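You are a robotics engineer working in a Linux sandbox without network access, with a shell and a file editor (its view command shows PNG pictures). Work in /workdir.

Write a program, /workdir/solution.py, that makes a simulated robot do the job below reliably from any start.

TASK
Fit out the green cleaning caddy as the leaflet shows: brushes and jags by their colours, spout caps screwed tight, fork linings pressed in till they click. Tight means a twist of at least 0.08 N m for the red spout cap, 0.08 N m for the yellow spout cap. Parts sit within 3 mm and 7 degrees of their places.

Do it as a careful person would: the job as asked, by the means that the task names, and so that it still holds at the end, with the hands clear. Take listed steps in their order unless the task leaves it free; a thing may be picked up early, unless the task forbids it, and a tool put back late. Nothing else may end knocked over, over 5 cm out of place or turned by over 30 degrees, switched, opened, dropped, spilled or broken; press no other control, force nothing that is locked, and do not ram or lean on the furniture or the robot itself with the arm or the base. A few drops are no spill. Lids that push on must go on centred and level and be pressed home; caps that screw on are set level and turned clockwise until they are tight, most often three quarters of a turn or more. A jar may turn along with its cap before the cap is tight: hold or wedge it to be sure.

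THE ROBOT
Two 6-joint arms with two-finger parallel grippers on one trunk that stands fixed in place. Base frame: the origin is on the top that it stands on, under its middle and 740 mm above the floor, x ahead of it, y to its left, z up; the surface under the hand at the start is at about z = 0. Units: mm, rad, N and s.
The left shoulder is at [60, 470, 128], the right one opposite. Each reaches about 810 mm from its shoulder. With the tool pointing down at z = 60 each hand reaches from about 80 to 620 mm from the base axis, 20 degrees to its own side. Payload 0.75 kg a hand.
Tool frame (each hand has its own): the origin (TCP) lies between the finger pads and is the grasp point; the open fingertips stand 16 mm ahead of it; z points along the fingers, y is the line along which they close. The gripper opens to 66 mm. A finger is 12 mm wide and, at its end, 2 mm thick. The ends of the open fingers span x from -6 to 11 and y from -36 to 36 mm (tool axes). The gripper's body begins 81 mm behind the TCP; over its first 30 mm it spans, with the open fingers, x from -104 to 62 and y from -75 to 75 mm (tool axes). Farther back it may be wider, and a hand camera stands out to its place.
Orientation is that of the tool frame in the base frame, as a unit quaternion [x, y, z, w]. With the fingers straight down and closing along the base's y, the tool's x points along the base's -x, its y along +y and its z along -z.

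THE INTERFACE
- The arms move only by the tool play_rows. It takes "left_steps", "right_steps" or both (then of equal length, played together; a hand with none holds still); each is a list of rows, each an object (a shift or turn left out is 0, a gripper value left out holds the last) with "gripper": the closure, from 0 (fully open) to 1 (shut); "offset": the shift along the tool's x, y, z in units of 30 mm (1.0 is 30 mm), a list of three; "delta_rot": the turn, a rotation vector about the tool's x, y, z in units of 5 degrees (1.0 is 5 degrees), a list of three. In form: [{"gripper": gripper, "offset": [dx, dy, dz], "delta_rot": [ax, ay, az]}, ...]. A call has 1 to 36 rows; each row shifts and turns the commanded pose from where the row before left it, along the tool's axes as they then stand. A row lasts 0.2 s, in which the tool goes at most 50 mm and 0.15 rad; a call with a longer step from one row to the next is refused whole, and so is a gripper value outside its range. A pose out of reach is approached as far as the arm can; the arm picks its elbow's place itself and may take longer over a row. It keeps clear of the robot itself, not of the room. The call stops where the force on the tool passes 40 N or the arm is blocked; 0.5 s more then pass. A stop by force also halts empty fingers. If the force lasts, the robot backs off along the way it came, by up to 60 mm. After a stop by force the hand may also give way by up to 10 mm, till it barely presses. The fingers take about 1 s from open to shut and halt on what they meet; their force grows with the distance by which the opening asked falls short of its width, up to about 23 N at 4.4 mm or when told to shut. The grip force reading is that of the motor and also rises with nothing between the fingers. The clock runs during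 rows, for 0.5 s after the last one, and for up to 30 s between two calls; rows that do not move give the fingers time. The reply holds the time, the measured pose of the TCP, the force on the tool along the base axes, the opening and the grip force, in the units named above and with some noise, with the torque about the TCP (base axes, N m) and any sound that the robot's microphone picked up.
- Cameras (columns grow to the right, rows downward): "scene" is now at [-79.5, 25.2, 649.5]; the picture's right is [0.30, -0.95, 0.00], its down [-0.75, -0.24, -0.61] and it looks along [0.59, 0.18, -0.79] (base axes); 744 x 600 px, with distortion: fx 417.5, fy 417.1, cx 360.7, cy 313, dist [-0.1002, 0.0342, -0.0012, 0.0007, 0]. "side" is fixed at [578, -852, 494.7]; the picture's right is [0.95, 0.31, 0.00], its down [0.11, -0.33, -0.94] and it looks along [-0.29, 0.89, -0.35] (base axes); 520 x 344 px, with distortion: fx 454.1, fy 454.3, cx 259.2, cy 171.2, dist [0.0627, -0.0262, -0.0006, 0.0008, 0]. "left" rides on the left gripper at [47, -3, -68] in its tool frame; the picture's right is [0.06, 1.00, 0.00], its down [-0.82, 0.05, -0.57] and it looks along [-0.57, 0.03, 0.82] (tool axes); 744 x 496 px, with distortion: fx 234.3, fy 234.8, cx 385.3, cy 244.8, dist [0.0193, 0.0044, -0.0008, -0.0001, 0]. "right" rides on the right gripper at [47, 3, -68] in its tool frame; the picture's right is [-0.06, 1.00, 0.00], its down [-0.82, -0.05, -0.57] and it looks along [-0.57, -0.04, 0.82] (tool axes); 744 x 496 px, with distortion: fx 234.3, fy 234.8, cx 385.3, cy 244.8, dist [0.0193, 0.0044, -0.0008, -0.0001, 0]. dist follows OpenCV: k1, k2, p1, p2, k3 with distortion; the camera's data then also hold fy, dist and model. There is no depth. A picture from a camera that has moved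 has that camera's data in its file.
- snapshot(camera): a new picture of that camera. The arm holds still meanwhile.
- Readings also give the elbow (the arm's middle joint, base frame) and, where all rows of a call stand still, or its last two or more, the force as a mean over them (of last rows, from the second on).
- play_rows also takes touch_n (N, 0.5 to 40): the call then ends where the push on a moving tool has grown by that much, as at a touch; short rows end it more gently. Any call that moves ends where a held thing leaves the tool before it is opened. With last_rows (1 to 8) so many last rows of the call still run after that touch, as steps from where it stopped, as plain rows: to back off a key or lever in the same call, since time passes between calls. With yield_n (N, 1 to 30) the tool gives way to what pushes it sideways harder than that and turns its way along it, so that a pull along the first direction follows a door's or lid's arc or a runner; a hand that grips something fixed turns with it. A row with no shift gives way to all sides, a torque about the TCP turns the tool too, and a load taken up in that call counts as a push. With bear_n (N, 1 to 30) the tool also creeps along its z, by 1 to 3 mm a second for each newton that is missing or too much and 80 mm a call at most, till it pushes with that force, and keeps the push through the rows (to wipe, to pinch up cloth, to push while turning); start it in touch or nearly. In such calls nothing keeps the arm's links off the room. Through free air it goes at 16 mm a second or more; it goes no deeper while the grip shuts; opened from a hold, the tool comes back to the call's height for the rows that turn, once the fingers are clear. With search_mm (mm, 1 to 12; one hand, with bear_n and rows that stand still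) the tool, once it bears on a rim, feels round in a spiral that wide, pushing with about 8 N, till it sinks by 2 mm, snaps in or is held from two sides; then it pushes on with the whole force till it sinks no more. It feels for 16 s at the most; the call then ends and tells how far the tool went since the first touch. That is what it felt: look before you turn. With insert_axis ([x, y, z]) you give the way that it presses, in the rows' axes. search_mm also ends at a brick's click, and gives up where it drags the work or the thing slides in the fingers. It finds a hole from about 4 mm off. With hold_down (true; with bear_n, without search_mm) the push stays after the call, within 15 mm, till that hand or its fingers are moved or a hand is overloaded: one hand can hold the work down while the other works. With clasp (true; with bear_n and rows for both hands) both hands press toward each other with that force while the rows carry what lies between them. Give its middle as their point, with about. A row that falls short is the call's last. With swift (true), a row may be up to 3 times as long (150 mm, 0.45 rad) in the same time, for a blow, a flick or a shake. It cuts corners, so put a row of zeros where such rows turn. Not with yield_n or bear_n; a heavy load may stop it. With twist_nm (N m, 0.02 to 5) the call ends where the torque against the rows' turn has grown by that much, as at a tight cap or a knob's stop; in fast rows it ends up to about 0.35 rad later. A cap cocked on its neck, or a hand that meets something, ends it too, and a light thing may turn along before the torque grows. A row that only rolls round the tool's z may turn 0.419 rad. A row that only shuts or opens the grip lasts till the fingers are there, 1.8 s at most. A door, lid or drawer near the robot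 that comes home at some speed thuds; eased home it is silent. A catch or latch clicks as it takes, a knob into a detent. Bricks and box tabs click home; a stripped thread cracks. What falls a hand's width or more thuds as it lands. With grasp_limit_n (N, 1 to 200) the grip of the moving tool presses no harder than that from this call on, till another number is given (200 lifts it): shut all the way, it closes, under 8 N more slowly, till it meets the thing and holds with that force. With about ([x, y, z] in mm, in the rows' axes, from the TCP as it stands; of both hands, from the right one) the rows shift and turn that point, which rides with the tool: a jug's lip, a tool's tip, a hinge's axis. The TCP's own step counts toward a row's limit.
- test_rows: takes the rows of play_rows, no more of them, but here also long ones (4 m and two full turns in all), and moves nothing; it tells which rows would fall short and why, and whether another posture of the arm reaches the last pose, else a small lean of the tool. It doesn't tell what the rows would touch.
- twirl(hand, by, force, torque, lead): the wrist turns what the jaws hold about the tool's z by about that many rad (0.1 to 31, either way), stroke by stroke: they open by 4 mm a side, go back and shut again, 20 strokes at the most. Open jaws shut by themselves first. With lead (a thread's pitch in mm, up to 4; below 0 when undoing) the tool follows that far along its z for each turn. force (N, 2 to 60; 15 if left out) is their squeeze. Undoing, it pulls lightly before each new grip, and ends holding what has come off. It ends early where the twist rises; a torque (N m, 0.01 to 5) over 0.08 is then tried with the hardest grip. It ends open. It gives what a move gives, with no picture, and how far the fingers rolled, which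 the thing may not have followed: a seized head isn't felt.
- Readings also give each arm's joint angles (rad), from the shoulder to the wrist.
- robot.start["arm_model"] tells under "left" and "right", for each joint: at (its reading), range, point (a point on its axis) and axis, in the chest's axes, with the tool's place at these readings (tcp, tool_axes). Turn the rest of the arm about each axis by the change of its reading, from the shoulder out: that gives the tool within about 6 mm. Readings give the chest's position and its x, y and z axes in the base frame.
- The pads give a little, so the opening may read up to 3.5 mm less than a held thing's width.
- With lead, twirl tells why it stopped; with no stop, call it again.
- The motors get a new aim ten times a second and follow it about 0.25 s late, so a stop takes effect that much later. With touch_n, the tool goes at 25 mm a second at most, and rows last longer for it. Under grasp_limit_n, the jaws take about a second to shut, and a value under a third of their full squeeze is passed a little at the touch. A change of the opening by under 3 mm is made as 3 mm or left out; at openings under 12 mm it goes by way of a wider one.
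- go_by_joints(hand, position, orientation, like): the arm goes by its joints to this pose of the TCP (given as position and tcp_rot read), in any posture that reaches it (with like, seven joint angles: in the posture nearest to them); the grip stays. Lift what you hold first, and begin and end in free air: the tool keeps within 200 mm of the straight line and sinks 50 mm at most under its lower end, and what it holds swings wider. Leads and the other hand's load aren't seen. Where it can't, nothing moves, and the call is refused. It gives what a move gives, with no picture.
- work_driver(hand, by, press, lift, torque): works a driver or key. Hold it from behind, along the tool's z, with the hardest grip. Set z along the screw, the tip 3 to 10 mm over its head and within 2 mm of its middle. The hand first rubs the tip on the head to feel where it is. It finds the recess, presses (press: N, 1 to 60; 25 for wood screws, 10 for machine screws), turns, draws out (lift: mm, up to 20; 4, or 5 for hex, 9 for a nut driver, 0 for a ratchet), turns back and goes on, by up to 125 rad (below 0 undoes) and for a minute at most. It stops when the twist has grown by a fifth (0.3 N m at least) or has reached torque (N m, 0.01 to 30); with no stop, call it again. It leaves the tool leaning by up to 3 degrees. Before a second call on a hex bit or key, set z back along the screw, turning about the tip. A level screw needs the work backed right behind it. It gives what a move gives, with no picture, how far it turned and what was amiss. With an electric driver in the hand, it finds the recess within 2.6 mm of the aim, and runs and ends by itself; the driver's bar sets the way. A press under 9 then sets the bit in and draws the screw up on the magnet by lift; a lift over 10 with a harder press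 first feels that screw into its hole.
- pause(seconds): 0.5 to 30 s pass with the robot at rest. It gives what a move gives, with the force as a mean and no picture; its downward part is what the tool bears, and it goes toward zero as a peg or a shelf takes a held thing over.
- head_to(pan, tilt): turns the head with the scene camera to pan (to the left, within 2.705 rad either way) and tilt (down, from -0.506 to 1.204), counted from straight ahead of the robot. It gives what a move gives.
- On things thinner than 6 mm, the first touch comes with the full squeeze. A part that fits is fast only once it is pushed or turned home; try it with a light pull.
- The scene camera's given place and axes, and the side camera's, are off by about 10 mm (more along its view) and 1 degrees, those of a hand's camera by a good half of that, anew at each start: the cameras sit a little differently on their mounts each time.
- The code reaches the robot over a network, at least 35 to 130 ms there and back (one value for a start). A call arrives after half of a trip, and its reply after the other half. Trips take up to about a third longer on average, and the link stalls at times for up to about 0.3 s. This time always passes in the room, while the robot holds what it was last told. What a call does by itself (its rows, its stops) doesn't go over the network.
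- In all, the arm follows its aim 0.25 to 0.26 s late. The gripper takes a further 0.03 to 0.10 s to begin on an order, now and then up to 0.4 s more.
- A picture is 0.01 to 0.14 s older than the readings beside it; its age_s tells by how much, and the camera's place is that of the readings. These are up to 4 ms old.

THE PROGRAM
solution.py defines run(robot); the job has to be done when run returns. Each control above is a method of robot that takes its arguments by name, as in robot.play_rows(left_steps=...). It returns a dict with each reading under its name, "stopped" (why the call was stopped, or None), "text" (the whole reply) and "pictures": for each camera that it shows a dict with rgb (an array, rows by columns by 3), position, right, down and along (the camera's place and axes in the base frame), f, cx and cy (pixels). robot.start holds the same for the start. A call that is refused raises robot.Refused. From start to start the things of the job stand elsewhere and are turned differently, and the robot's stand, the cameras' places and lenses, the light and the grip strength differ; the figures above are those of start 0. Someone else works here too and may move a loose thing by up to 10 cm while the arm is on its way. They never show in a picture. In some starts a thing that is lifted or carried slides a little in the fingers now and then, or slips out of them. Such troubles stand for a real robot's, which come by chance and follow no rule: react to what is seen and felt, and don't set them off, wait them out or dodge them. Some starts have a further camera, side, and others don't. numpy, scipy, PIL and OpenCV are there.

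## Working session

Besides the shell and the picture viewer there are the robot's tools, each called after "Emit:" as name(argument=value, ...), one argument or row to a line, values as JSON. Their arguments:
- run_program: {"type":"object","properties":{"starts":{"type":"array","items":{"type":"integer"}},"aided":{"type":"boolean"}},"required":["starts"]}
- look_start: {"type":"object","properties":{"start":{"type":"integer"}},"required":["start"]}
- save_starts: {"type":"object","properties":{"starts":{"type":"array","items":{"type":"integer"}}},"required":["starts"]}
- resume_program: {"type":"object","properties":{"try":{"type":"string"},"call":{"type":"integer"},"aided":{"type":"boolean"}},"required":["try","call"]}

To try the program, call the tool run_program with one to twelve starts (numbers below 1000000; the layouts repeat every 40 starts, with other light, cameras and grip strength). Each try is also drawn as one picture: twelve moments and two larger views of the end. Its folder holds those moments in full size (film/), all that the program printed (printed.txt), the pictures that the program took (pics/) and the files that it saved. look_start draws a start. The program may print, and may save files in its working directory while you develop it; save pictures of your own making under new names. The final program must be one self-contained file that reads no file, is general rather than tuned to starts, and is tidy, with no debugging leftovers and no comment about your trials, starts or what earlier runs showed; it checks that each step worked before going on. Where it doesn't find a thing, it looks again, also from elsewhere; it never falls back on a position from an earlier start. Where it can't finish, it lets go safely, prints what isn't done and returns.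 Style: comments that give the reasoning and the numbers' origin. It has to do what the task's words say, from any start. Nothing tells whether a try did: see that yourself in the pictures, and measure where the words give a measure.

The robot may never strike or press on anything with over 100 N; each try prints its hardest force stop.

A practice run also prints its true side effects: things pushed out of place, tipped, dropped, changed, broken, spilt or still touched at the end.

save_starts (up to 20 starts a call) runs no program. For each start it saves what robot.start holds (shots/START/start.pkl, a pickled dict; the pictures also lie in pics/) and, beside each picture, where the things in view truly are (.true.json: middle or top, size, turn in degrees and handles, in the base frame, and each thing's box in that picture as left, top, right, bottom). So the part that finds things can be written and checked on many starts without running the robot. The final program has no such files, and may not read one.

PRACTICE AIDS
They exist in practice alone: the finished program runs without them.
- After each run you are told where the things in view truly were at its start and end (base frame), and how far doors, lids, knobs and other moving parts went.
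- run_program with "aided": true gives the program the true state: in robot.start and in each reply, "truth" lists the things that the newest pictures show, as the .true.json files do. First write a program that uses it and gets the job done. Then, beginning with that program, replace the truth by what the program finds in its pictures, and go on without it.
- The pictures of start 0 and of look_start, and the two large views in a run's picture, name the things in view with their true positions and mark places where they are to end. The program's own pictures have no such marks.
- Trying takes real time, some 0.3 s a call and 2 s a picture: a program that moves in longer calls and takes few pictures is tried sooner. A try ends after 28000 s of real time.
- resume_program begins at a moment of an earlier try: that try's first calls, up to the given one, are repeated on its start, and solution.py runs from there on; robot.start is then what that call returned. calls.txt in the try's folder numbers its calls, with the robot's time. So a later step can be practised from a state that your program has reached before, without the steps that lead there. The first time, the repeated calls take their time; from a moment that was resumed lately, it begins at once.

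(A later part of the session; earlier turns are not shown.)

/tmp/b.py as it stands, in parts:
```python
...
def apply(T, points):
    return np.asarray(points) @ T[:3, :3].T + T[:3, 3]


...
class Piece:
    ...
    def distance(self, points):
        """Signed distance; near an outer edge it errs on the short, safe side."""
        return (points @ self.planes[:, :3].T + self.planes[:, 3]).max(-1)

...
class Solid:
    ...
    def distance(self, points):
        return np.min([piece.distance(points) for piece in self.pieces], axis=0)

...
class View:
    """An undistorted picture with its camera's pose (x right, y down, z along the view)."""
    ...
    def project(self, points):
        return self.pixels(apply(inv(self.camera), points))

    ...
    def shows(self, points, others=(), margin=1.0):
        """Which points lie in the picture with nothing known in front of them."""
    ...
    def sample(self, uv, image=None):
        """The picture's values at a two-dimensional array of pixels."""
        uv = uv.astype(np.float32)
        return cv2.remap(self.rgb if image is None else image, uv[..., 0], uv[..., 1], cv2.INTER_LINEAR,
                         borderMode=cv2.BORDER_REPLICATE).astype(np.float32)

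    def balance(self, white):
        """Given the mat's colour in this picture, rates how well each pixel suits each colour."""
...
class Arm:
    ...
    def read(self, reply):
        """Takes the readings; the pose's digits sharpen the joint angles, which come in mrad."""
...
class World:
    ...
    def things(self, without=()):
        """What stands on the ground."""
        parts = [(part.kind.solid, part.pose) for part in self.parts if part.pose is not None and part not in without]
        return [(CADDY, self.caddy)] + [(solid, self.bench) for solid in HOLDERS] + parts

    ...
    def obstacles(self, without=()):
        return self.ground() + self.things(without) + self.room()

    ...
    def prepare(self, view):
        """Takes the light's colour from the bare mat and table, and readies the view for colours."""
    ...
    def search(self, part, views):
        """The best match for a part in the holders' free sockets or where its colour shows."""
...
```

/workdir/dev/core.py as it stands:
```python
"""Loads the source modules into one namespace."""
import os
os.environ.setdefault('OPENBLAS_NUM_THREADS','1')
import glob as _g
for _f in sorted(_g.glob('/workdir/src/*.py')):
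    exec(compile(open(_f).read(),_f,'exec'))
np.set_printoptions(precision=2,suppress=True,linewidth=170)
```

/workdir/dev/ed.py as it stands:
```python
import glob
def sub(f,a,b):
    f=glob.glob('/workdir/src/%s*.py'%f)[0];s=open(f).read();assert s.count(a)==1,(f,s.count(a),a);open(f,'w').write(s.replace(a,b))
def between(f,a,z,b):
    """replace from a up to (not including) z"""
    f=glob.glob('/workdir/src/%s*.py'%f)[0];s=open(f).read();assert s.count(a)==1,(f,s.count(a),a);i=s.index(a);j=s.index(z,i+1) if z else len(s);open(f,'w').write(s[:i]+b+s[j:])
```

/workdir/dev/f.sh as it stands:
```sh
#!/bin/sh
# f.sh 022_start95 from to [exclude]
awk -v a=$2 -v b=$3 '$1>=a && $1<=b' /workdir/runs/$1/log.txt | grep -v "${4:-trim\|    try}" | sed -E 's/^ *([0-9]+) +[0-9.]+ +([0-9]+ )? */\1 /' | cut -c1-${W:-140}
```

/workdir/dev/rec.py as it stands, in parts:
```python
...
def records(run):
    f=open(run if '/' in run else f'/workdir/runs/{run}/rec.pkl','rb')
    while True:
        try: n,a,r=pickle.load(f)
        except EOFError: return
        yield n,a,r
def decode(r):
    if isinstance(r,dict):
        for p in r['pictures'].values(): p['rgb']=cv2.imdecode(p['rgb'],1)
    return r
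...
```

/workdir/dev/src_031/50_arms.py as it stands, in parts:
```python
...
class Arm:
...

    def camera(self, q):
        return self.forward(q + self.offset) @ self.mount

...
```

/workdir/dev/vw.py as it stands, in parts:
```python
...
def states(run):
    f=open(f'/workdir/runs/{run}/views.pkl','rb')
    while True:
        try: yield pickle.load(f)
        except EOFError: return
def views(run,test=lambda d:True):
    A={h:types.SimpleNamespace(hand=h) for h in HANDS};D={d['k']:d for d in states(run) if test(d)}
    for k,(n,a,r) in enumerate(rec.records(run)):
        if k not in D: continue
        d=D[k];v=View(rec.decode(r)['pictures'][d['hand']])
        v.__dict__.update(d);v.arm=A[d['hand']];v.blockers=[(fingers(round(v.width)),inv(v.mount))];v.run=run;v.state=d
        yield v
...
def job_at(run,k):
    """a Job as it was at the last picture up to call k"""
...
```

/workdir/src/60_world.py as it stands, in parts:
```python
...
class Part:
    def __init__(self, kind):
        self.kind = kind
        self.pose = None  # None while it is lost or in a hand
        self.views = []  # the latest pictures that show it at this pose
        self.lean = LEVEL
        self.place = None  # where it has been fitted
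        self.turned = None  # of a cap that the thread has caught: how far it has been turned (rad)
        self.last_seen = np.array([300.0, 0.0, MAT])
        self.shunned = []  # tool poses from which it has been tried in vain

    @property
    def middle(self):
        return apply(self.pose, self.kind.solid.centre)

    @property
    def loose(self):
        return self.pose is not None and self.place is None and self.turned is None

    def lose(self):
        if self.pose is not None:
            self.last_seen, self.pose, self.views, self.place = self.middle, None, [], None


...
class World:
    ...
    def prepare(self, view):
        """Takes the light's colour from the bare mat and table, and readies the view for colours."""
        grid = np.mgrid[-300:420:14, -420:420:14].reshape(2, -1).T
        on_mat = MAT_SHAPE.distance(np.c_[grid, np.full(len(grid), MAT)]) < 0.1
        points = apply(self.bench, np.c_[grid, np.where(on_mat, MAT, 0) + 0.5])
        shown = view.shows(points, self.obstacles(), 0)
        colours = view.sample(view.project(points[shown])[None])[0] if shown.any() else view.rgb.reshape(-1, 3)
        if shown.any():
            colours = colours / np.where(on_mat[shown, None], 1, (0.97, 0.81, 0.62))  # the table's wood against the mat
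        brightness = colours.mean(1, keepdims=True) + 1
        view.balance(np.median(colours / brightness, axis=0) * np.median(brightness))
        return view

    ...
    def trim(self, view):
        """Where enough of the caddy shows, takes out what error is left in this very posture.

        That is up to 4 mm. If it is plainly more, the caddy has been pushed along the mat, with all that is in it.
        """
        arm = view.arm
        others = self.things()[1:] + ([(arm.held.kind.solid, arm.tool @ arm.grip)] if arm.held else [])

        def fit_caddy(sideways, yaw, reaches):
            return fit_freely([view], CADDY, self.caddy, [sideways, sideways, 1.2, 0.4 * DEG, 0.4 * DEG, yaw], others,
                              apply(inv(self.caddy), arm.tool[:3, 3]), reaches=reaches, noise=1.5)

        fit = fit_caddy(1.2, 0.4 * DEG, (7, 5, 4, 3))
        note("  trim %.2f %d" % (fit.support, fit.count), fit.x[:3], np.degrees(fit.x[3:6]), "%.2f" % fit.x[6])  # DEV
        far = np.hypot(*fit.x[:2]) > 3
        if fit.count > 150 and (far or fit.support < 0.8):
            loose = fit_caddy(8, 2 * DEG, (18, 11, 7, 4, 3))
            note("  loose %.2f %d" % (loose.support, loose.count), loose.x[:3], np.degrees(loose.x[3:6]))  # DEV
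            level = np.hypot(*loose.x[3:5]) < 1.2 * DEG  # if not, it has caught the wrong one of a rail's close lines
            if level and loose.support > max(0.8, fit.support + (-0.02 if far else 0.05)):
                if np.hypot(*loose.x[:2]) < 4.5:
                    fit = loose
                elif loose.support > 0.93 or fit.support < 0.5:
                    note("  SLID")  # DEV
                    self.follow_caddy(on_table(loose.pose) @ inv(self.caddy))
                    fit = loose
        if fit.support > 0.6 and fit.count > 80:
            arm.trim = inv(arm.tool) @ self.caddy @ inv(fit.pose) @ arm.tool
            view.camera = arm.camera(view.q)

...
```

```bash
cd /workdir/dev; cat vw.py; cat g3.py; sed -n 1,58p ../src/30_pictures.py
```

```text
from viz import *
import types,rec,pickle,core
KINDS={p.kind.name:p.kind for p in leaflet()}
def states(run):
    f=open(f'/workdir/runs/{run}/views.pkl','rb')
    while True:
        try: yield pickle.load(f)
        except EOFError: return
def views(run,test=lambda d:True):
    A={h:types.SimpleNamespace(hand=h) for h in HANDS};D={d['k']:d for d in states(run) if test(d)}
    for k,(n,a,r) in enumerate(rec.records(run)):
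        if k not in D: continue
        d=D[k];v=View(rec.decode(r)['pictures'][d['hand']])
        v.__dict__.update(d);v.arm=A[d['hand']];v.blockers=[(fingers(round(v.width)),inv(v.mount))];v.run=run;v.state=d
        yield v
def pose_in(v,name):
    if v.held==name: return v.tool@v.grip
    L=[P for n,P,_ in v.parts if n==name and P is not None]
    return min(L,key=lambda P:np.linalg.norm(P[:3,3]-v.tool[:3,3])) if L else None
def others(v,name=None):
    P0=pose_in(v,name) if name else None
    return [(KINDS[n].solid,P) for n,P,_ in v.parts if P is not None and P is not P0]+([(KINDS[v.held].solid,v.tool@v.grip)] if v.held and v.held!=name else [])
def job_at(run,k):
    """a Job as it was at the last picture up to call k"""
    import live
    S=list(states(run));d=([d for d in S if d['k']<=k] or S[:1])[-1];r=rec.Replay(run);r.n=d['k'];r.truth=d['truth'];core.ROBOT[0]=r;core.load_truth(int(run.split('start')[1]))
    job=core.Job(r);S=core.Survey(job.arms,d['first']);S.x=d['x'];S.adopt(S.x);W=job.world=core.World(S,list(core.leaflet()));W.surveyed=True
    PL={p.name:p for p in W.places}
    for p,(n,P,pl) in zip(W.parts,d['parts']):
        p.pose=P;p.place=PL.get(pl)
    for h,a in d['arms'].items():
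        A=job.arms[h];A.q,A.mount,A.width,A.grip,A.taken,A.trim=a['q'],a['mount'],a['width'],a['grip'],a['taken'],a['trim']
        A.held=None if a['held'] is None else W.parts[a['held']];A.pinch=a['pinch'] and core.Pinch(*a['pinch'])
    job.PL=PL
    return job
def view_at(job,run,k):
    v=next(views(run,lambda d:d['k']==k));v.arm=job.arms[v.hand];return job.world.prepare(v)
"""usage: g3.py 0171:192 ... overlay of all known parts; optional goal overlay"""
from vw import *
ims=[];L=[];z=float(os.environ.get('Z',1));n=int(os.environ.get('N',2));W=int(os.environ.get('PW',1200))
for a in sys.argv[1:]:
    run,ks=a.split(':');ks=list(map(int,ks.split(',')));run=run[:3]+'_start'+run[3:]
    have=[d['k'] for d in states(run)];ks=[max(h for h in have if h<=k) for k in ks]
    for v in views(run,lambda d:d['k'] in ks):
        o=[Outline(v,KINDS[v.held].solid,v.tool@v.grip)] if v.held else []
        o+=[Outline(v,KINDS[nm].solid,P,[t for t in others(v) if t[1] is not P],150) for nm,P,pl in v.parts if P is not None]
        w,h=W/n/z,W/1.5/n/z;cy=248 if z<1 else 190
        ims.append(draw(v,outlines=o,f=z,crop=(372-w/2,cy-h/2,372+w/2,cy+h/2),g=.55));L.append('%s %d'%(run[:3]+run[9:],v.k))
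mont(ims,n,'a',L)
# ======================================================================================
# Pictures, and fitting a solid's edges to them
# ======================================================================================

# Each surface's colour against that of the mat: log(red / green), log(green / blue) and
# log(brightness), as the mean and the scatter measured under many lights. "pale" is the mat,
# white plastic, paper and steel alike.
PALETTE = {
    "pale": ((0, 0, -0.1), (0.04, 0.05, 0.5)), "wood": ((0.16, 0.22, -0.2), (0.03, 0.05, 0.3)),
    "green": ((-0.24, 0.09, -0.65), (0.07, 0.05, 0.35)), "black": ((0.04, 0, -1.25), (0.07, 0.08, 0.25)),
    "red": ((0.78, 0.04, -0.5), (0.16, 0.1, 0.35)), "yellow": ((0.14, 0.85, -0.15), (0.06, 0.25, 0.35)),
    "blue": ((-0.28, -0.52, -0.4), (0.15, 0.16, 0.35)), "orange": ((0.57, 0.34, -0.6), (0.07, 0.07, 0.3)),
    "brown": ((0.39, 0.26, -0.7), (0.08, 0.1, 0.3)), "brass": ((0.19, 0.56, -0.45), (0.05, 0.15, 0.3)),
    "copper": ((0.31, 0.2, -0.7), (0.06, 0.08, 0.3)), "walnut": ((0.25, 0.22, -0.8), (0.04, 0.06, 0.2)),
}
COLOURS = list(PALETTE)


def in_sight(eye, points, obstacles, margin):
    """Which points can be seen from the eye past some (solid, pose) pairs."""
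    shown, rays = np.ones(len(points), bool), unit(points - eye)
    for solid, pose in obstacles:
        to_centre = apply(pose, solid.centre) - eye
        close = shown & (to_centre @ to_centre - (rays @ to_centre) ** 2 < (solid.radius + abs(margin)) ** 2)
        if close.any():
            back = inv(pose)
            shown[close] = ~solid.hides(apply(back, eye), apply(back, points[close]), margin)
    return shown


@functools.lru_cache(maxsize=4)
def undistortion(size, f, fy, cx, cy, *dist):
    """Where each pixel of the ideal picture lies in the real one, and which ones lie well inside it."""
    lens, ideal = (np.array([[f, 0, cx], [0, vertical, cy], [0, 0, 1]]) for vertical in (fy, f))
    xs, ys = cv2.initUndistortRectifyMap(lens, np.array(dist), None, ideal, size, cv2.CV_32FC1)
    return xs, ys, (np.minimum(xs, ys) > 3) & (xs < size[0] - 4) & (ys < size[1] - 4)


@functools.lru_cache(maxsize=4)
def edge_distance(view):
    """For each of 8 directions, every pixel's distance to the nearest edge running that way."""
    smooth = cv2.GaussianBlur(view.rgb.astype(np.float32), (0, 0), 0.8)
    dx, dy = (cv2.Sobel(smooth, cv2.CV_32F, *d, scale=0.25) for d in ((1, 0), (0, 1)))
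    ones = np.ones((1, 3))
    xx, yy, xy, light = (cv2.transform(image, ones) for image in (dx * dx, dy * dy, dx * dy, smooth))
    normal = 0.5 * np.arctan2(2 * xy, xx - yy)
    contrast = 1000 * np.sqrt(xx + yy) / (light / 3 + 40)
    thin = cv2.Canny(*((contrast * f(normal)).astype(np.int16) for f in (np.cos, np.sin)), 50, 80, L2gradient=True)
    on_edge = np.nonzero((thin > 0) & view.valid)
    maps = np.ones((8,) + thin.shape, np.uint8)
    for rounded in (np.floor, np.ceil):
        maps[(rounded(normal[on_edge] * 8 / np.pi).astype(int) % 8, *on_edge)] = 0
    return np.array([cv2.convertScaleAbs(cv2.distanceTransform(m, cv2.DIST_L2, 3), alpha=8) for m in maps])  # in 1/8 px


class View:
    """An undistorted picture with its camera's pose (x right, y down, z along the view)."""
```

```bash
cd /workdir/dev; cat > w1.py <<'EOF'
from vw import *
import core
run=sys.argv[1]
job=job_at(run,500);W=job.world
out=[]
bal=core.View.balance
rows=[]
def spy(self,white): self.white=white
core.View.balance=spy
for v in views(run):
    v.__class__=core.View
    v.arm=job.arms[v.hand]
    for p,(n,P,pl) in zip(W.parts,v.state['parts']): p.pose=P
    grid = np.mgrid[-300:420:14, -420:420:14].reshape(2, -1).T
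    on_mat = MAT_SHAPE.distance(np.c_[grid, np.full(len(grid), MAT)]) < 0.1
    points = apply(W.bench, np.c_[grid, np.where(on_mat, MAT, 0) + 0.5])
    shown = v.shows(points, W.obstacles(), 0)
    W.prepare(v)
    w=v.white
    print(v.k,v.hand,shown.sum(),np.round(w),np.round(np.log(w[:2]+1)-np.log(w[1:]+1),2),v.held)
EOF
python3 w1.py 032_start156 2>&1 | awk '{print}' | cut -c1-100 > /tmp/w156.txt; wc -l /tmp/w156.txt; sort -k3 -n /tmp/w156.txt | head -12; echo; awk 'NR%12==0' /tmp/w156.txt
```

```text
126 /tmp/w156.txt
219 left 20 [79. 76. 64.] [0.05 0.16] patch tin
154 left 44 [137. 128. 106.] [0.07 0.19] brass guide
173 left 51 [154. 144. 122.] [0.06 0.17] None
372 left 56 [105.  98.  81.] [0.07 0.19] None
407 left 64 [121. 113.  94.] [0.07 0.18] None
340 left 71 [122. 114.  95.] [0.07 0.18] None
277 left 73 [127. 119. 100.] [0.07 0.18] None
236 left 76 [137. 131. 111.] [0.05 0.16] None
308 left 83 [123. 115.  95.] [0.07 0.18] None
271 left 96 [132. 123. 103.] [0.07 0.18] None
334 left 97 [126. 118.  99.] [0.06 0.18] None
818 left 98 [144. 135. 114.] [0.06 0.17] None

173 left 51 [154. 144. 122.] [0.06 0.17] None
267 left 207 [152. 144. 121.] [0.05 0.17] None
362 left 252 [161. 152. 128.] [0.06 0.17] None
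453 right 394 [184. 170. 143.] [0.08 0.17] None
561 left 429 [189. 180. 156.] [0.04 0.14] None
656 right 339 [194. 179. 151.] [0.08 0.17] None
750 right 102 [163. 150. 125.] [0.08 0.18] None
860 left 118 [113. 105.  86.] [0.08 0.19] None
964 left 103 [138. 130. 109.] [0.06 0.18] None
1064 left 120 [133. 125. 104.] [0.06 0.18] None
```

```bash
cd /workdir/dev; head -30 /tmp/w156.txt; awk -F'[][]' '{split($2,a," "); if (a[3]+0<60) print}' /tmp/w156.txt; python3 - <<'EOF'
from vw import *
run='032_start156'
for k,(n,a,r) in enumerate(rec.records(run)):
    if n=='snapshot':
        p=list(rec.decode(r)['pictures'].values())[0]
        im=np.asarray(p['rgb'])
        m=np.median(im.reshape(-1,3),axis=0)
        if m.min()<50: print(k,a,m)
EOF
```

```text
77 left 278 [128. 120. 101.] [0.07 0.17] None
83 left 206 [121. 113.  96.] [0.07 0.17] None
89 left 299 [141. 134. 112.] [0.06 0.18] tip block
106 left 373 [145. 137. 115.] [0.06 0.18] None
112 right 273 [152. 140. 118.] [0.08 0.17] None
118 right 202 [164. 151. 128.] [0.08 0.17] None
125 right 276 [179. 166. 141.] [0.08 0.16] brass guide
134 right 380 [181. 167. 141.] [0.08 0.17] None
140 left 287 [180. 171. 147.] [0.05 0.15] None
146 left 146 [184. 175. 150.] [0.05 0.15] None
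154 left 44 [137. 128. 106.] [0.07 0.19] brass guide
173 left 51 [154. 144. 122.] [0.06 0.17] None
179 right 382 [164. 151. 127.] [0.08 0.17] None
185 right 218 [166. 153. 129.] [0.08 0.17] None
191 right 221 [170. 158. 135.] [0.07 0.16] patch tin
199 right 296 [179. 165. 140.] [0.08 0.16] None
205 left 350 [190. 182. 158.] [0.05 0.14] None
211 left 226 [178. 172. 154.] [0.04 0.11] None
219 left 20 [79. 76. 64.] [0.05 0.16] patch tin
236 left 76 [137. 131. 111.] [0.05 0.16] None
240 left 195 [168. 159. 135.] [0.06 0.16] None
246 left 104 [175. 165. 140.] [0.06 0.16] None
254 left 137 [151. 142. 120.] [0.06 0.17] red jag
267 left 207 [152. 144. 121.] [0.05 0.17] None
271 left 96 [132. 123. 103.] [0.07 0.18] None
277 left 73 [127. 119. 100.] [0.07 0.18] None
285 left 193 [167. 158. 133.] [0.05 0.17] yellow jag
298 left 267 [155. 146. 122.] [0.06 0.18] None
302 left 128 [129. 120. 100.] [0.07 0.18] None
308 left 83 [123. 115.  95.] [0.07 0.18] None
826 left 238 [1. 1. 0.] [0.   0.56] fork
68 {'camera': 'left'} [64. 56. 42.]
71 {'camera': 'left'} [74. 65. 46.]
154 {'camera': 'left'} [40. 45. 32.]
173 {'camera': 'left'} [45. 48. 32.]
219 {'camera': 'left'} [51. 58. 47.]
240 {'camera': 'left'} [70. 63. 46.]
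246 {'camera': 'left'} [51. 47. 35.]
254 {'camera': 'left'} [58. 58. 44.]
316 {'camera': 'left'} [60. 54. 34.]
330 {'camera': 'left'} [62. 66. 43.]
340 {'camera': 'left'} [73. 68. 48.]
348 {'camera': 'left'} [51. 58. 44.]
366 {'camera': 'left'} [71. 58. 43.]
372 {'camera': 'left'} [74. 62. 45.]
381 {'camera': 'left'} [40. 44. 34.]
397 {'camera': 'left'} [48. 56. 41.]
407 {'camera': 'left'} [69. 61. 44.]
413 {'camera': 'left'} [38. 44. 33.]
426 {'camera': 'left'} [49. 59. 44.]
471 {'camera': 'left'} [66. 59. 44.]
613 {'camera': 'left'} [64. 57. 48.]
818 {'camera': 'left'} [27. 26. 21.]
826 {'camera': 'left'} [35. 30. 24.]
860 {'camera': 'left'} [58. 47. 30.]
868 {'camera': 'left'} [53. 55. 45.]
905 {'camera': 'left'} [84. 69. 49.]
911 {'camera': 'left'} [53. 40. 28.]
1002 {'camera': 'left'} [71. 59. 44.]
1008 {'camera': 'left'} [55. 42. 29.]
1064 {'camera': 'left'} [60. 49. 39.]
1072 {'camera': 'left'} [60. 57. 42.]
1103 {'camera': 'left'} [63. 60. 44.]
1127 {'camera': 'left'} [68. 65. 49.]
```

```bash
cd /workdir/dev; Z=1.0 N=2 PW=1480 python3 g3.py 032156:818,826; W=170 ./f.sh 032_start156 812 860 'xxxx' | cut -c1-200 | head -50
```

```text
812 trim 0.96 81 [-0.05 -0.3  -0.11] [-0.09  0.12 -0.08] -0.06
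812 confirm fork 0.90 (443.9,375.4,85.0 t0.8 a0 y0.3) err -1.1,0.4,0.0 t0
812 together 3 0.87 (444.2,375.5,84.9 t0.2 a-40 y0.2) err -0.8,0.5,-0.1 t0
812 pick fork left 1.5 (454.6,374.2,100.9 t0.2 a139 y-0.1) (0, 0, 76) 38.0 skew0
817 at part [0.5 -0.2 -0.6 | 0.1 -0.0 0.0]
818 trim 0.81 28 [-0.27 -0.4   0.2 ] [-0.12  0.09 -0.18] 0.01
818 confirm fork 0.85 (445.3,375.2,85.0 t1.0 a-172 y-0.0) err 0.3,0.2,-0.0 t0
818 together 3 0.87 (444.6,374.9,85.0 t0.2 a121 y0.0) err -0.4,-0.1,-0.0 t0
818 shifted [-0.3 -0.6 -0.0 | 0.2 -0.2 0.2]
821 shut 15.4 of 16.0 [0.1 0.8 -0.1 | 0.3 0.2 0.6]
823 carry True (316.9,301.4,20.1 t0.0 a0 y-0.3) (320.3,301.4,106.0 t0.2 a179 y-0.3)
826 trim 0.96 25 [-0.19  0.02  0.03] [-0.01  0.04 -0.1 ] 0.00
826 grip nan nan [-0.1 -0.0 0.0 | -0.0 0.3 0.0] [1.1 0.1 0.1 | 0.1 2.0 0.5]
829 feel r0.0 level 42.5 [-0.64 -0.24 42.82] [ 0.3 -0.1  0.5]
830 feel r0.0 level 39.4 [-0.84  0.19 39.78] [-0.4 -1.2  1.6]
831 feel r0.0 level 37.2 [-0.32  0.27 37.66] [0.6 0.2 0.4]
832 feel r0.0 level 34.0 [-0.22  0.34 34.48] [-0.4 -0.5  1.5]
833 feel r0.0 level 31.7 [-0.67  0.05 31.37] [0.7 0.2 0. ]
834 feel r0.0 level 28.2 [-0.18 -0.28 28.37] [0.3 0.8 0.5]
835 feel r0.0 level 25.1 [-0.47  0.11 24.98] [ 0.3 -0.8  0.7]
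836 feel r0.0 level 22.1 [-0.14 -0.32 22.2 ] [ 0.4 -0.1  0.4]
837 feel r0.0 level 18.9 [-0.62  0.08 18.68] [-0.8 -0.7  0.2]
838 feel r0.0 level 15.4 [-0.61  0.05 14.67] [ 0.1 -0.3  1.5]
839 feel r0.0 level 13.2 [-0.56  0.04 13.51] [-1.5  0.4  0.6]
840 feel r1.0 level 11.7 [-0.61  0.22 11.17] [ 2.8 -1.8 -0.7]
841 feel r0.0 level 8.2 [-0.86  0.5   7.84] [ 2.4 -1.6  1.4]
842 feel r0.0 level 5.8 [-0.92  0.23  5.98] [-2.1  0.6 -0.7]
843 feel r0.0 level 2.3 [-0.71 -0.01  2.  ] [2.5 0.  1. ]
844 feel r0.0 level -0.4 [-0.56  0.01  0.76] [-1.   1.4 -0.9]
845 feel r1.0 level -2.6 [ 0.97 -0.65  0.26] [-2.7  1.7  4.8]
845 down True [1.0 -0.7 0.3 | -0.2 -0.4 -0.1] [-2.7  1.7  4.8]
847 released [-0.2 -0.1 -0.0 | 0.0 -0.1 -0.0]
850 trim 0.90 97 [-0.21 -0.55 -0.15] [-0.05  0.06 -0.1 ] 0.02
850 inspect 0.90 [-0.1 -0.1 -0.3 | 0.0 0.2 0.1] (310.1,301.9,89.8 t0.2 a0 y0.1) err 0.1,-0.1,-0.2 t0
850 ===== right fork
850 pick fork left 3.2 (452.0,443.4,101.4 t14.3 a-1 y-0.2) (0, 0, 76) 38.0 skew0
854 trim 0.00 0 [0. 0. 0.] [0. 0. 0.] 0.00
854 confirm fork 0.79 (442.7,444.6,85.0 t1.3 a17 y0.2) err -2.3,-0.4,-0.0 t0
854 together 3 0.82 (443.8,444.7,84.8 t0.7 a26 y0.1) err -1.2,-0.3,-0.2 t0
854 pick fork left 2.2 (452.0,443.4,101.3 t14.3 a-1 y-0.2) (0, 0, 76) 38.0 skew0
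859 at part [0.1 -0.2 0.3 | -0.0 0.2 0.2]
860 trim 0.00 0 [0. 0. 0.] [0. 0. 0.] 0.00
860 confirm fork 0.56 (444.0,447.4,85.0 t1.0 a63 y4.6) err -1.0,2.4,-0.0 t0
860 together 3 0.76 (443.4,445.0,84.9 t0.7 a-8 y0.0) err -1.6,-0.0,-0.1 t0
860 shifted [0.4 0.2 -0.2 | -0.4 0.1 0.2]
```

View /workdir/pics/a.png

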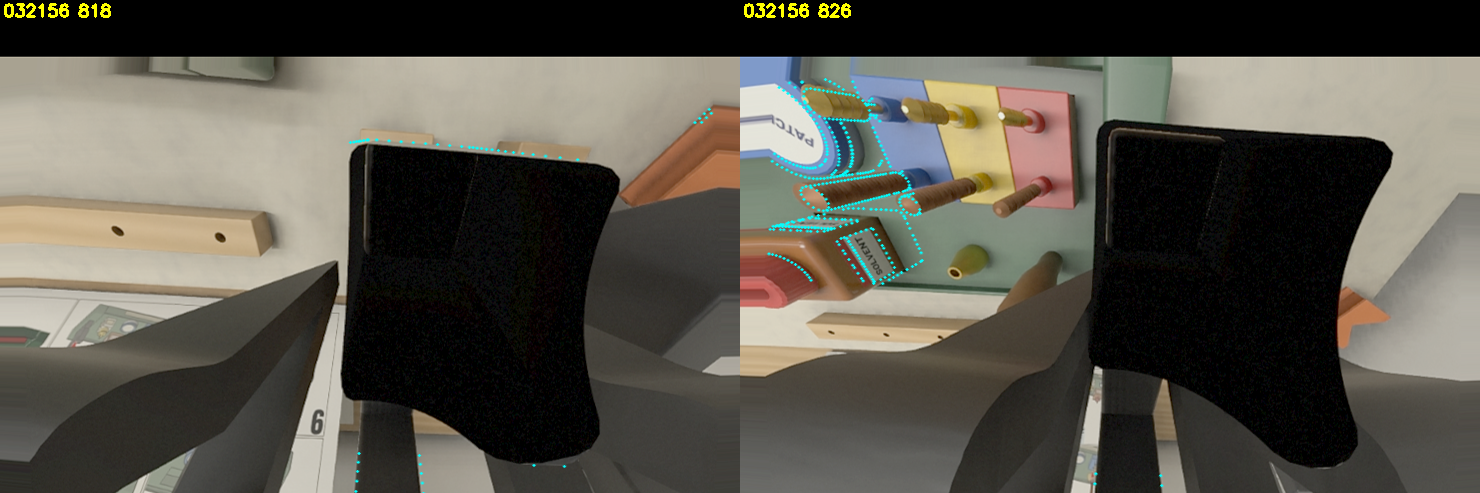

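```bash
cd /workdir/dev; cat > /tmp/e.py <<'EOF'
from ed import sub
sub('60', '''        shown = view.shows(points, self.obstacles(), 0)
        colours = view.sample(view.project(points[shown])[None])[0] if shown.any() else view.rgb.reshape(-1, 3)
        if shown.any():
            colours = colours / np.where(on_mat[shown, None], 1, (0.97, 0.81, 0.62))  # the table's wood against the mat
        brightness = colours.mean(1, keepdims=True) + 1
        view.balance(np.median(colours / brightness, axis=0) * np.median(brightness))
''', '''        shown = view.shows(points, self.obstacles() + view.arm.load, 0)
        colours = view.rgb.reshape(-1, 3)
        if shown.any():
            ground = np.where(on_mat[shown, None], 1, (0.97, 0.81, 0.62))  # the table's wood against the mat
            colours = view.sample(view.project(points[shown])[None])[0] / ground
        brightness = colours.mean(1, keepdims=True) + 1
        view.balance(np.maximum(np.median(colours / brightness, axis=0) * np.median(brightness), 20))
''')
sub('60', '''        others = self.things()[1:] + ([(arm.held.kind.solid, arm.tool @ arm.grip)] if arm.held else [])
''', '''        others = self.things()[1:] + arm.load
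''')
sub('50', '''    def camera(self, q):
''', '''    @property
    def load(self):
        """What it holds, as a list of (solid, pose) pairs."""
        return [(self.held.kind.solid, self.tool @ self.grip)] if self.held else []

    def camera(self, q):
''')
EOF
PYTHONPATH=. python3 /tmp/e.py; cat > w2.py <<'EOF'
from vw import *
import core
for run in sys.argv[1:]:
    ks=[d['k'] for d in states(run) if d['held']]
    for k in ks[::2]+[826]*('156' in run):
        job=job_at(run,k)
        v=next(views(run,lambda d:d['k']==k));v.__class__=core.View;v.arm=job.arms[v.hand]
        ws=[]
        core.View.balance=lambda s,w:ws.append(w)
        job.world.prepare(v);h=v.arm.held;v.arm.held=None;job.world.prepare(v)
        print(k,v.held,np.round(ws[0]),np.round(ws[1]))
EOF
timeout 200 python3 w2.py 032_start156 2>&1 | tail -30
```

```text
89 tip block [141. 134. 112.] [141. 134. 112.]
154 brass guide [142. 133. 112.] [137. 128. 106.]
219 patch tin [79. 76. 64.] [79. 76. 64.]
285 yellow jag [167. 158. 133.] [167. 158. 133.]
348 red brush [142. 134. 112.] [138. 129. 108.]
413 blue brush [175. 167. 144.] [169. 159. 135.]
471 solvent bottle [183. 178. 164.] [165. 153. 132.]
541 oil bottle [193. 185. 163.] [188. 181. 158.]
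613 red cap [183. 175. 151.] [183. 175. 151.]
700 yellow cap [196. 187. 161.] [196. 187. 161.]
791 rod handle [156. 147. 124.] [156. 147. 124.]
868 fork [216. 206. 176.] [215. 205. 176.]
945 fork lining [151. 143. 123.] [140. 131. 112.]
1018 fork lining [144. 136. 114.] [136. 128. 107.]
1072 fork lining [191. 182. 156.] [184. 175. 150.]
826 fork [144. 136. 114.] [20. 20. 20.]
```

```bash
cd /workdir/dev; W=170 ./f.sh 032_start158 160 275 'trim|feel|together|try ' | cut -c1-180 | head -90
```

```text
160 released [-0.8 -0.7 0.0 | 0.2 -0.3 -0.0]
163 trim 0.91 212 [ 0.01  0.09 -0.78] [-0.26 -0.22 -0.13] -0.47
163 confirm brass guide 0.82 (324.5,541.1,27.2 t2.7 a-59 y131.1) err 0.5,1.1,0.2 t0
163 pick brass guide left 1.5 (321.8,537.7,33.0 t2.7 a120 y-49.0) (0, 0, 11) 41.6 skew0
167 trim 0.97 128 [ 0.49  0.15 -0.09] [-0.07  0.12  0.11] -0.19
167 confirm brass guide 0.72 (324.3,540.5,27.1 t1.6 a-69 y1.0) err 0.3,0.5,0.1 t0
167 together 2 0.76 (324.1,540.7,27.4 t2.3 a-58 y-3.4) err 0.1,0.7,0.4 t0
167 pick brass guide left 0.4 (321.3,537.4,33.3 t2.3 a121 y-48.5) (0, 0, 11) 41.6 skew0
172 at part [0.1 0.0 -0.0 | -0.3 -0.1 0.1]
173 trim 0.95 86 [ 1.8  -0.84 -0.65] [0.11 0.07 0.23] -0.26
173 confirm brass guide 0.71 (323.1,542.0,27.7 t2.3 a-63 y-9.2) err -0.9,2.0,0.7 t0
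173 together 3 0.77 (322.9,542.0,27.5 t3.4 a-50 y0.3) err -1.1,2.0,0.5 t0
173 shifted [1.7 -0.0 0.1 | 0.3 1.1 -0.0]
175 shut 17.9 of 19.6 [-0.4 0.5 -0.4 | 0.2 -0.9 0.4]
177 carry True (346.7,334.1,42.0 t0.0 a0 y-0.1) (349.0,334.1,62.6 t0.9 a0 y-0.1)
179 STOP play_rows stopped in row 9 (left hand): the held thing left the tool; the commanded pose is now the measured one
179 SETBACK the brass guide slipped out of the fingers
184 trim 0.95 397 [-0.11 -0.1  -0.5 ] [ 0.13 -0.05 -0.03] 0.02
184 try brass guide [348.07 483.5 ] w0.4 n1 0.66 (354.7,481.5,20.0 t62.6 a54 y49.7) lean err -0.3,-2.5,-7.0 t0
184 try brass guide [442.9  428.52] w0.0 n1 -0.99 (448.0,424.0,21.4 t85.9 a99 y101.0) lean FAR
184 try brass guide [441.04 321.26] w0.0 n1 -0.08 (457.6,309.9,40.5 t78.0 a-29 y-29.9) FAR
184 detect brass guide 0.66 (354.7,481.5,20.0 t62.6 a54 y49.7) lean err -0.3,-2.5,-7.0 t0
184 SETBACK the brass guide can't be gripped where it lies
186 trim 0.94 395 [-0.12 -0.25 -0.24] [ 0.18 -0.05 -0.01] 0.05
186 try brass guide [347.47 482.14] w0.5 n1 0.77 (353.7,482.8,27.0 t0.2 a-141 y8.5) err -1.3,-1.2,-0.0 t0
186 detect brass guide 0.77 (353.7,482.8,27.0 t0.2 a-141 y8.5) err -1.3,-1.2,-0.0 t0
186 pick brass guide left 15.1 (345.6,489.0,41.0 t45.0 a-66 y-66.6) (0, 0, 17) 28.6 skew0
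190 trim 0.79 137 [ 0.67 -0.06  0.35] [-0.05  0.17  0.11] -0.26
190 confirm brass guide 0.92 (354.6,485.6,27.2 t0.6 a-31 y5.0) err -0.4,1.6,0.2 t0
190 together 2 0.84 (354.7,485.7,26.9 t4.0 a-50 y10.8) lean err -0.3,1.7,-0.1 t0
190 pick brass guide left 5.5 (347.7,488.9,32.4 t41.1 a-65 y-64.2) (0, 0, 11) 28.6 skew0
195 at part [-0.0 -0.1 1.0 | 0.1 -0.0 -0.1]
196 trim 0.93 81 [ 2.15 -1.05 -0.52] [-0.06  0.01  0.14] -0.23
196 confirm brass guide 0.80 (352.8,487.5,27.6 t0.8 a-56 y14.1) lean err -2.2,3.5,0.6 t0
196 together 3 0.78 (353.9,485.5,27.2 t1.0 a-66 y14.6) lean err -1.1,1.5,0.2 t0
196 shifted [0.3 -0.9 -0.3 | -0.7 -2.9 0.7]
198 shut 17.9 of 19.6 [-0.1 0.3 -0.4 | -0.7 2.8 -0.3]
200 carry True (346.7,334.1,42.0 t0.0 a0 y-165.1) (350.6,335.1,62.0 t42.2 a-165 y-165.1)
203 trim 0.83 348 [-0.31 -0.87 -0.17] [-0.08  0.04 -0.11] -0.28
203 grip 0.86 0.90 [0.8 -0.0 0.2 | -0.1 0.6 0.1] [0.7 -0.0 0.5 | 0.0 1.9 0.2]
205 feel r0.0 level 21.1 [-0.24 -0.4  21.16] [1.3 0.3 3. ]
206 feel r0.0 level 20.2 [-0.15 -0.19 21.1 ] [-0.2 -0.9  6.2]
207 feel r1.0 level 21.2 [-0.72  0.03 21.3 ] [ 5.2 -0.7  0.6]
208 feel r1.7 level 19.7 [ 0.52 -0.58 21.16] [-4.9  0.8  1.7]
209 feel r2.4 level 18.7 [-0.98  0.17 21.05] [ 6.5 -0.5  5.3]
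210 feel r3.1 level 19.2 [ 1.42 -1.27 21.27] [-4.5  0.4  3.8]
211 feel r3.8 level 19.1 [-2.58  1.29 21.29] [5.2 0.2 2.4]
212 feel r4.5 level 18.4 [ 2.58 -2.78 21.17] [-4.6  0.1  4.7]
213 feel r5.2 level 18.7 [-2.98  2.33 21.15] [ 5.  -0.8  2.9]
215 feel r5.8 level 18.2 [ 3.43 -3.22 21.15] [-4.7 -0.3  4.5]
217 feel r6.5 level 18.5 [-4.89  2.06 21.39] [ 2.8 -1.   0.5]
219 feel r7.2 level 16.9 [ 4.39 -6.03 21.03] [-5.6  0.1  9. ]
221 feel r7.9 level 18.9 [-6.34  3.21 21.1 ] [5.1 1.3 5.2]
223 feel r8.6 level 19.4 [  0.74 -10.99  18.81] [-5.8 -5.2 -0.8]
224 feel r0.0 level 15.9 [-2.29 -9.57 15.31] [ 4.2 -4.2 -1.5]
225 feel r0.0 level 12.4 [-1.77 -9.77 13.61] [-2.3 -3.3  2.4]
226 feel r0.0 level 11.0 [-1.77 -9.78 13.38] [-2.1 -1.9  8.3]
227 feel r1.0 level 12.9 [-3.04 -9.19 12.24] [ 3.  -3.4 -0.7]
228 feel r1.7 level 10.8 [-3.1  -9.06 11.97] [-11.6   0.    4.8]
228 down True [-3.1 -9.1 12.0 | 0.1 1.1 -0.0] [-11.6   0.    4.8]
230 released [-0.2 0.2 -0.2 | 0.0 -0.1 0.0]
233 trim 0.83 391 [ 2.12 -0.59 -0.26] [-0.08  0.6  -0.19] -0.51
233 inspect 0.13 [1.4 1.1 0.0 | -0.1 -0.1 3.0] (353.4,336.1,57.0 t0.1 a125 y-162.0) err 8.4,11.1,0.0 t0
233 inspect 0.20 [-0.5 -3.3 -2.0 | -10.0 -0.2 9.5] (351.2,334.3,54.8 t10.0 a96 y-155.3) err 6.2,9.3,-2.2 t0
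233 confirm brass guide 0.83 (345.8,325.5,57.7 t0.9 a138 y-0.9) err 0.8,0.5,0.7 t0
233 SETBACK the brass guide does not sit in its place
233 pick brass guide left 1.8 (342.9,323.1,63.7 t0.9 a-41 y-31.1) (0, 0, 11) 41.6 skew0
237 trim 0.94 333 [ 0.57 -0.24 -0.36] [ 0.08 -0.1  -0.04] 0.04
237 confirm brass guide 0.77 (343.7,325.1,58.8 t1.4 a-15 y-4.2) err -1.3,0.1,1.8 t0
237 together 2 0.81 (344.2,324.9,57.3 t1.4 a-23 y-10.8) err -0.8,-0.1,0.3 t0
237 pick brass guide left 1.0 (341.6,322.6,63.3 t1.4 a156 y-25.9) (0, 0, 11) 41.6 skew0
242 at part [0.2 -0.0 0.2 | 0.0 -0.0 -0.1]
243 trim 0.88 204 [ 0.72 -0.28 -0.75] [ 0.11 -0.21  0.06] 0.09
243 confirm brass guide 0.74 (343.4,325.3,58.9 t2.2 a-37 y-20.9) err -1.6,0.3,1.9 t0
243 together 3 0.80 (344.1,325.0,57.6 t2.0 a-30 y-24.8) err -0.9,0.0,0.6 t0
243 shifted [0.1 0.1 -0.2 | -0.2 0.6 0.0]
244 shut 23.2 of 19.6 [-0.5 3.8 -1.3 | 0.0 -0.6 0.3]
247 SETBACK the fingers did not close on the brass guide as they should
247 pick brass guide left 2.0 (340.6,321.5,63.5 t2.0 a149 y-54.9) (0, 0, 11) 41.6 skew0
250 trim 0.88 315 [ 0.81 -0.21 -0.83] [-0.02 -0.01 -0.06] 0.02
250 confirm brass guide 0.84 (344.0,325.9,58.2 t1.9 a-47 y-27.1) err -1.0,0.9,1.2 t0
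250 pick brass guide left 0.8 (340.4,322.4,64.1 t1.9 a131 y-57.2) (0, 0, 11) 41.6 skew0
255 at part [-0.7 -0.5 -0.3 | 0.0 -0.1 0.3]
256 trim 0.83 265 [ 1.43 -0.13  0.05] [-0.16  1.06 -0.19] 0.05
256 confirm brass guide 0.77 (343.4,326.1,58.2 t1.3 a-92 y-28.9) err -1.6,1.1,1.2 t0
256 together 2 0.84 (343.6,325.9,57.4 t1.5 a-75 y-26.8) err -1.4,0.9,0.4 t0
256 shifted [0.2 -0.5 0.7 | -0.8 -0.4 -0.0]
258 shut 22.6 of 19.6 [-0.7 3.6 0.1 | -0.5 0.5 0.2]
261 SETBACK the fingers did not close on the brass guide as they should
261 pick brass guide left 2.0 (338.4,321.8,63.4 t1.5 a104 y-87.0) (0, 0, 11) 41.6 skew0
```

```bash
cd /workdir/dev; W=170 ./f.sh 032_start161 315 400 'trim|together|try ' | cut -c1-180 | head -70;  W=170 ./f.sh 032_start167 640 670 'trim|feel|together|try ' | cut -c1-180 | head -30
```

```text
316 released [-0.0 0.2 -0.1 | -0.1 -0.0 -0.1]
319 trim 0.99 249 [-0.08 -0.38  0.31] [-0.17 -0.06 -0.03] -0.13
319 inspect 0.83 [-0.3 0.7 0.7 | -0.1 0.2 -5.6] (293.1,301.3,86.0 t0.2 a-22 y-35.8) err 0.1,0.3,0.0 t0
319 ===== yellow brush
319 pick yellow brush left 4.3 (460.8,332.1,49.3 t15.4 a129 y-51.4) (0, 0, 20) 23.0 skew0
323 trim 0.84 128 [-0.08 -1.   -1.27] [-0.15  0.26 -0.22] -0.42
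323 confirm yellow brush 0.64 (455.5,330.6,56.0 t0.5 a-38 y-6.6) err 0.5,0.6,0.0 t0
323 together 3 0.76 (455.5,330.5,56.0 t0.2 a-4 y3.1) err 0.5,0.5,0.0 t0
323 pick yellow brush left 3.2 (461.6,332.6,49.3 t15.1 a124 y-56.3) (0, 0, 20) 23.0 skew0
328 at part [0.1 -0.2 0.2 | -0.1 -0.1 0.1]
329 trim 0.63 87 [-0.3  -1.01 -0.85] [-0.26  0.07 -0.06] -0.32
329 confirm yellow brush 0.51 (456.3,329.9,56.0 t0.6 a133 y0.6) err 1.3,-0.1,0.0 t0
329 together 3 0.66 (456.2,330.0,56.0 t0.2 a129 y7.6) err 1.2,-0.0,0.0 t0
329 shifted [-0.8 0.3 -0.3 | -0.2 -0.3 -0.1]
331 shut 8.1 of 9.0 [0.6 -0.2 0.4 | -0.3 0.1 0.3]
333 carry True (296.7,271.0,47.7 t0.2 a-74 y-29.6) (302.5,267.6,78.9 t15.2 a149 y-29.6)
336 trim 1.00 220 [ 0.33 -1.02 -0.09] [-0.01 -0.06 -0.05] -0.02
336 grip 0.67 0.79 [0.3 0.1 -0.7 | 0.1 0.2 0.0] [-4.1 0.6 11.6 | -0.9 -3.3 -0.3]
336 host 1.00 129 [ 0.71  0.24 -0.56] [0.46 0.12 0.55]
338 feel r0.0 level 14.4 [ 0.9 -0.1 14.6] [ 0.3 -0.7  1.3]
339 feel r0.0 level 12.0 [-0.23  0.59 11.39] [ 1.1 -0.8  2.1]
340 feel r0.0 level 10.3 [-0.54  0.79 10.02] [ 1.7 -0.2 -0.3]
341 feel r0.0 level 6.8 [-0.35  0.05  5.52] [-1.7  1.2 -0.3]
342 feel r0.0 level 3.3 [-0.15 -0.13  2.85] [ 0.  -0.2  2. ]
342 down True [-0.1 -0.1 2.9 | 0.1 0.2 0.0] [ 0.  -0.2  2. ]
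344 released [0.0 0.1 0.0 | -0.0 0.0 -0.0]
347 trim 1.00 276 [ 0.3  -0.46  0.19] [-0.1  -0.02 -0.01] -0.02
347 inspect 0.19 [1.8 1.5 -0.1 | 0.9 -0.2 -2.0] (295.7,266.3,84.5 t1.5 a-93 y-32.5) FAR
347 inspect 0.23 [-0.5 0.4 0.2 | 1.9 0.3 -0.1] (293.7,264.6,84.8 t2.5 a-80 y-30.6) FAR
347 confirm yellow brush 0.57 (302.9,238.1,67.8 t88.1 a-82 y-82.5) FAR
347 SETBACK the yellow brush does not sit in its place
347 final tip block 0 0.00 none
351 trim 0.94 400 [-0.98  0.07 -0.64] [-0.1  -0.4  -0.16] -0.44
351 final tip block 1 0.99 (278.7,265.4,41.2 t1.4 a-117 y0.5) err -0.3,-0.6,-0.8 t0
351 pick yellow brush left 5.0 (307.4,250.8,73.8 t45.1 a113 y-82.4) (0, 0, 20) 23.0 skew0
355 trim 1.00 285 [ 0.62 -1.   -0.59] [-0.05  0.16  0.08] 0.02
355 confirm yellow brush 0.46 (329.9,261.7,66.8 t85.8 a16 y16.1) lean err -4.1,-9.3,10.8 t106
355 SETBACK the yellow brush is no longer where it was
355 final tip block 0 0.00 none
359 trim 0.96 400 [-0.26 -0.75  0.05] [ 0.16  0.09 -0.02] -0.13
359 final tip block 1 0.97 (278.7,264.6,38.8 t0.4 a-59 y0.1) err -0.3,-1.4,-3.2 t0
361 trim 0.97 389 [ 0.18 -0.96 -0.28] [ 0.13  0.07 -0.05] -0.00
361 try yellow brush [323.16 270.42] w0.0 n1 0.66 (336.0,271.8,57.6 t88.6 a19 y19.7) lean err 2.0,0.8,1.6 t106
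361 try yellow brush [351.39 248.1 ] w0.0 n1 0.74 (335.1,274.7,69.1 t85.9 a19 y19.3) lean err 1.1,3.7,13.1 t106
361 detect yellow brush 0.74 (335.1,274.7,69.1 t85.9 a19 y19.3) lean err 1.1,3.7,13.1 t106
361 pick yellow brush left 3.5 (332.1,276.7,74.9 t42.0 a-171 y21.1) (0, 0, 20) 23.0 skew0
365 trim 0.99 264 [ 0.98 -0.3  -0.64] [-0.17  0.11  0.05] 0.04
365 confirm yellow brush 0.73 (333.3,270.7,54.2 t68.1 a15 y-0.7) lean err -0.7,-0.3,-1.8 t106
365 pick yellow brush left 13.0 (331.7,275.3,66.4 t50.2 a-154 y5.5) (0, 0, 20) 31.0 skew18
369 trim 0.92 322 [-0.23  0.11 -0.05] [-0.13 -0.16  0.12] -0.19
369 confirm yellow brush 0.81 (334.1,269.6,53.5 t73.7 a14 y3.6) lean err 0.1,-1.4,-2.5 t106
369 together 2 0.78 (334.4,269.8,54.1 t73.0 a14 y9.5) lean err 0.4,-1.2,-1.9 t106
369 pick yellow brush left 6.1 (332.3,273.7,65.2 t47.1 a-167 y14.7) (0, 0, 20) 23.0 skew0
373 trim 0.99 353 [ 1.13 -0.46 -0.69] [-0.1   0.15 -0.04] 0.02
373 confirm yellow brush 0.75 (336.9,271.2,60.4 t67.8 a15 y27.1) lean err 2.9,0.2,4.4 t106
373 together 3 0.76 (335.4,271.0,58.3 t73.7 a14 y23.4) lean err 1.4,-0.0,2.3 t106
373 pick yellow brush left 4.0 (333.2,274.9,69.3 t46.3 a-166 y15.0) (0, 0, 20) 23.0 skew0
378 at part [0.3 0.4 -0.9 | -0.1 -0.1 0.0]
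379 trim 0.99 220 [ 0.99 -0.33 -0.66] [-0.13  0.13  0.02] 0.03
379 confirm yellow brush 0.74 (334.5,270.8,56.3 t77.2 a14 y23.7) lean err 0.5,-0.2,0.3 t106
379 together 3 0.76 (335.0,270.8,57.7 t74.3 a14 y25.4) lean err 1.0,-0.2,1.7 t106
379 shifted [-0.0 -0.1 0.8 | 0.0 -0.6 -0.0]
381 shut 8.1 of 9.0 [2.0 -0.1 -0.1 | -0.2 0.7 -0.1]
383 carry True (297.4,271.1,47.2 t0.6 a-75 y-164.0) (303.8,272.6,75.7 t59.3 a-164 y-164.0)
386 trim 0.90 242 [ 0.64 -0.69 -0.71] [-0.02 -0.14 -0.15] -0.03
386 grip 0.79 0.80 [-0.4 0.0 0.6 | -0.1 0.5 0.1] [-0.5 0.1 1.0 | -0.2 -0.1 0.1]
386 host 0.94 222 [-0.93 -0.49  0.57] [-0.71 -0.01 -0.22]
390 feel r0.0 level 14.9 [ 0.78 -0.24 15.13] [-3.6  1.  -0.3]
391 feel r0.0 level 11.4 [ 0.07 -0.19 11.43] [ 1.4 -0.1  2. ]
392 feel r0.0 level 9.6 [-0.09 -0.16 10.43] [1.9 0.5 1.3]
641 trim 0.96 94 [-0.26  0.84 -0.64] [ 0.2  -0.28  0.1 ] -0.25
641 confirm yellow cap 0.81 (416.9,-61.9,25.3 t88.4 a165 y165.2)
641 pick yellow cap left 3.4 (414.2,-59.6,32.4 t28.5 a-20 y165.2) (0, 0, 10) 48.7 skew0
646 trim 0.78 58 [-0.08  0.49 -1.14] [ 0.28 -0.13 -0.15] -0.25
646 confirm yellow cap 0.94 (416.5,-61.7,25.6 t87.4 a164 y165.0)
646 together 2 0.87 (416.5,-61.7,25.7 t88.2 a164 y165.0)
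646 pick yellow cap left 2.4 (413.8,-59.4,32.7 t28.4 a-20 y165.0) (0, 0, 10) 48.7 skew0
651 at part [-0.0 -0.6 0.6 | 0.2 -0.1 0.2]
652 trim 1.00 14 [0.   0.63 0.44] [ 0.08  0.07 -0.1 ] -0.02
652 confirm yellow cap 0.89 (416.4,-61.6,26.0 t88.5 a165 y165.4)
652 together 3 0.89 (416.2,-61.6,25.3 t89.6 a165 y165.2)
652 shifted [-0.7 -0.0 -0.0 | 0.1 2.2 -0.2]
655 shut 25.8 of 26.7 [1.2 0.4 1.4 | 0.4 -2.2 -0.2]
657 carry False (225.0,555.0,25.5 t90.0 a0 y-0.0) (243.7,555.0,32.1 t27.8 a-180 y-0.0)
657 SETBACK there is no clear way
659 trim 0.99 9 [0.   0.6  0.37] [ 0.09  0.09 -0.15] -0.02
659 grip 0.94 0.93 [1.5 0.0 0.1 | 0.0 0.5 0.0] [2.0 -0.0 -0.8 | 0.0 1.0 0.1]
664 released [0.3 0.0 0.0 | 0.0 0.1 -0.2]
667 trim 0.94 41 [-0.38  0.27  0.58] [0.11 0.17 0.05] -0.01
667 confirm yellow cap 0.94 (415.0,-61.2,25.5 t87.2 a164 y164.8)
667 final oil bottle 0 0.00 none
```

```bash
cd /workdir/dev; python3 - <<'EOF'
import glob,re,math
rows=[]
for f in sorted(glob.glob('../runs/0[23][0-9]_start*/log.txt')):
    if int(f.split('/')[2][:3])<22: continue
    cur=None;L=open(f).read().split('\n')
    for i,l in enumerate(L):
        if '=====' in l: cur=l.split('===== ')[1]
        m=re.search(r'down True \[([-\d.]+) ([-\d.]+) ([-\d.]+)',l)
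        if m:
            x,y,z=map(float,m.groups())
            nxt=' '.join(L[i+1:i+9])
            rows.append((math.hypot(x,y),z,f.split('/')[2],l.split()[0],cur,'does not sit' in nxt))
rows.sort(reverse=True)
print(len(rows))
for r in rows[:14]: print(r)
print([r for r in rows if r[5]])
# believed slides
for f in sorted(glob.glob('../runs/03[12]_start*/log.txt')+glob.glob('../runs/028_start*/log.txt')):
    cur=None
    for l in open(f):
        if '=====' in l: cur=l.split('===== ')[1].strip()
        m=re.search(r'grip ([\d.]+) ([\d.]+) \[([^\]]*)\] \[([^\]]*)\]',l)
        if m and float(m[2])>max(float(m[1])+0.08,0.55): print(f.split('/')[2],l.split()[0],cur,m[1],m[2],m[4])
EOF
Z=1.6 N=2 PW=1480 python3 g3.py 032161:329,336
```

```text
Traceback (most recent call last):
  File "<stdin>", line 7, in <module>
IndexError: list index out of range
```

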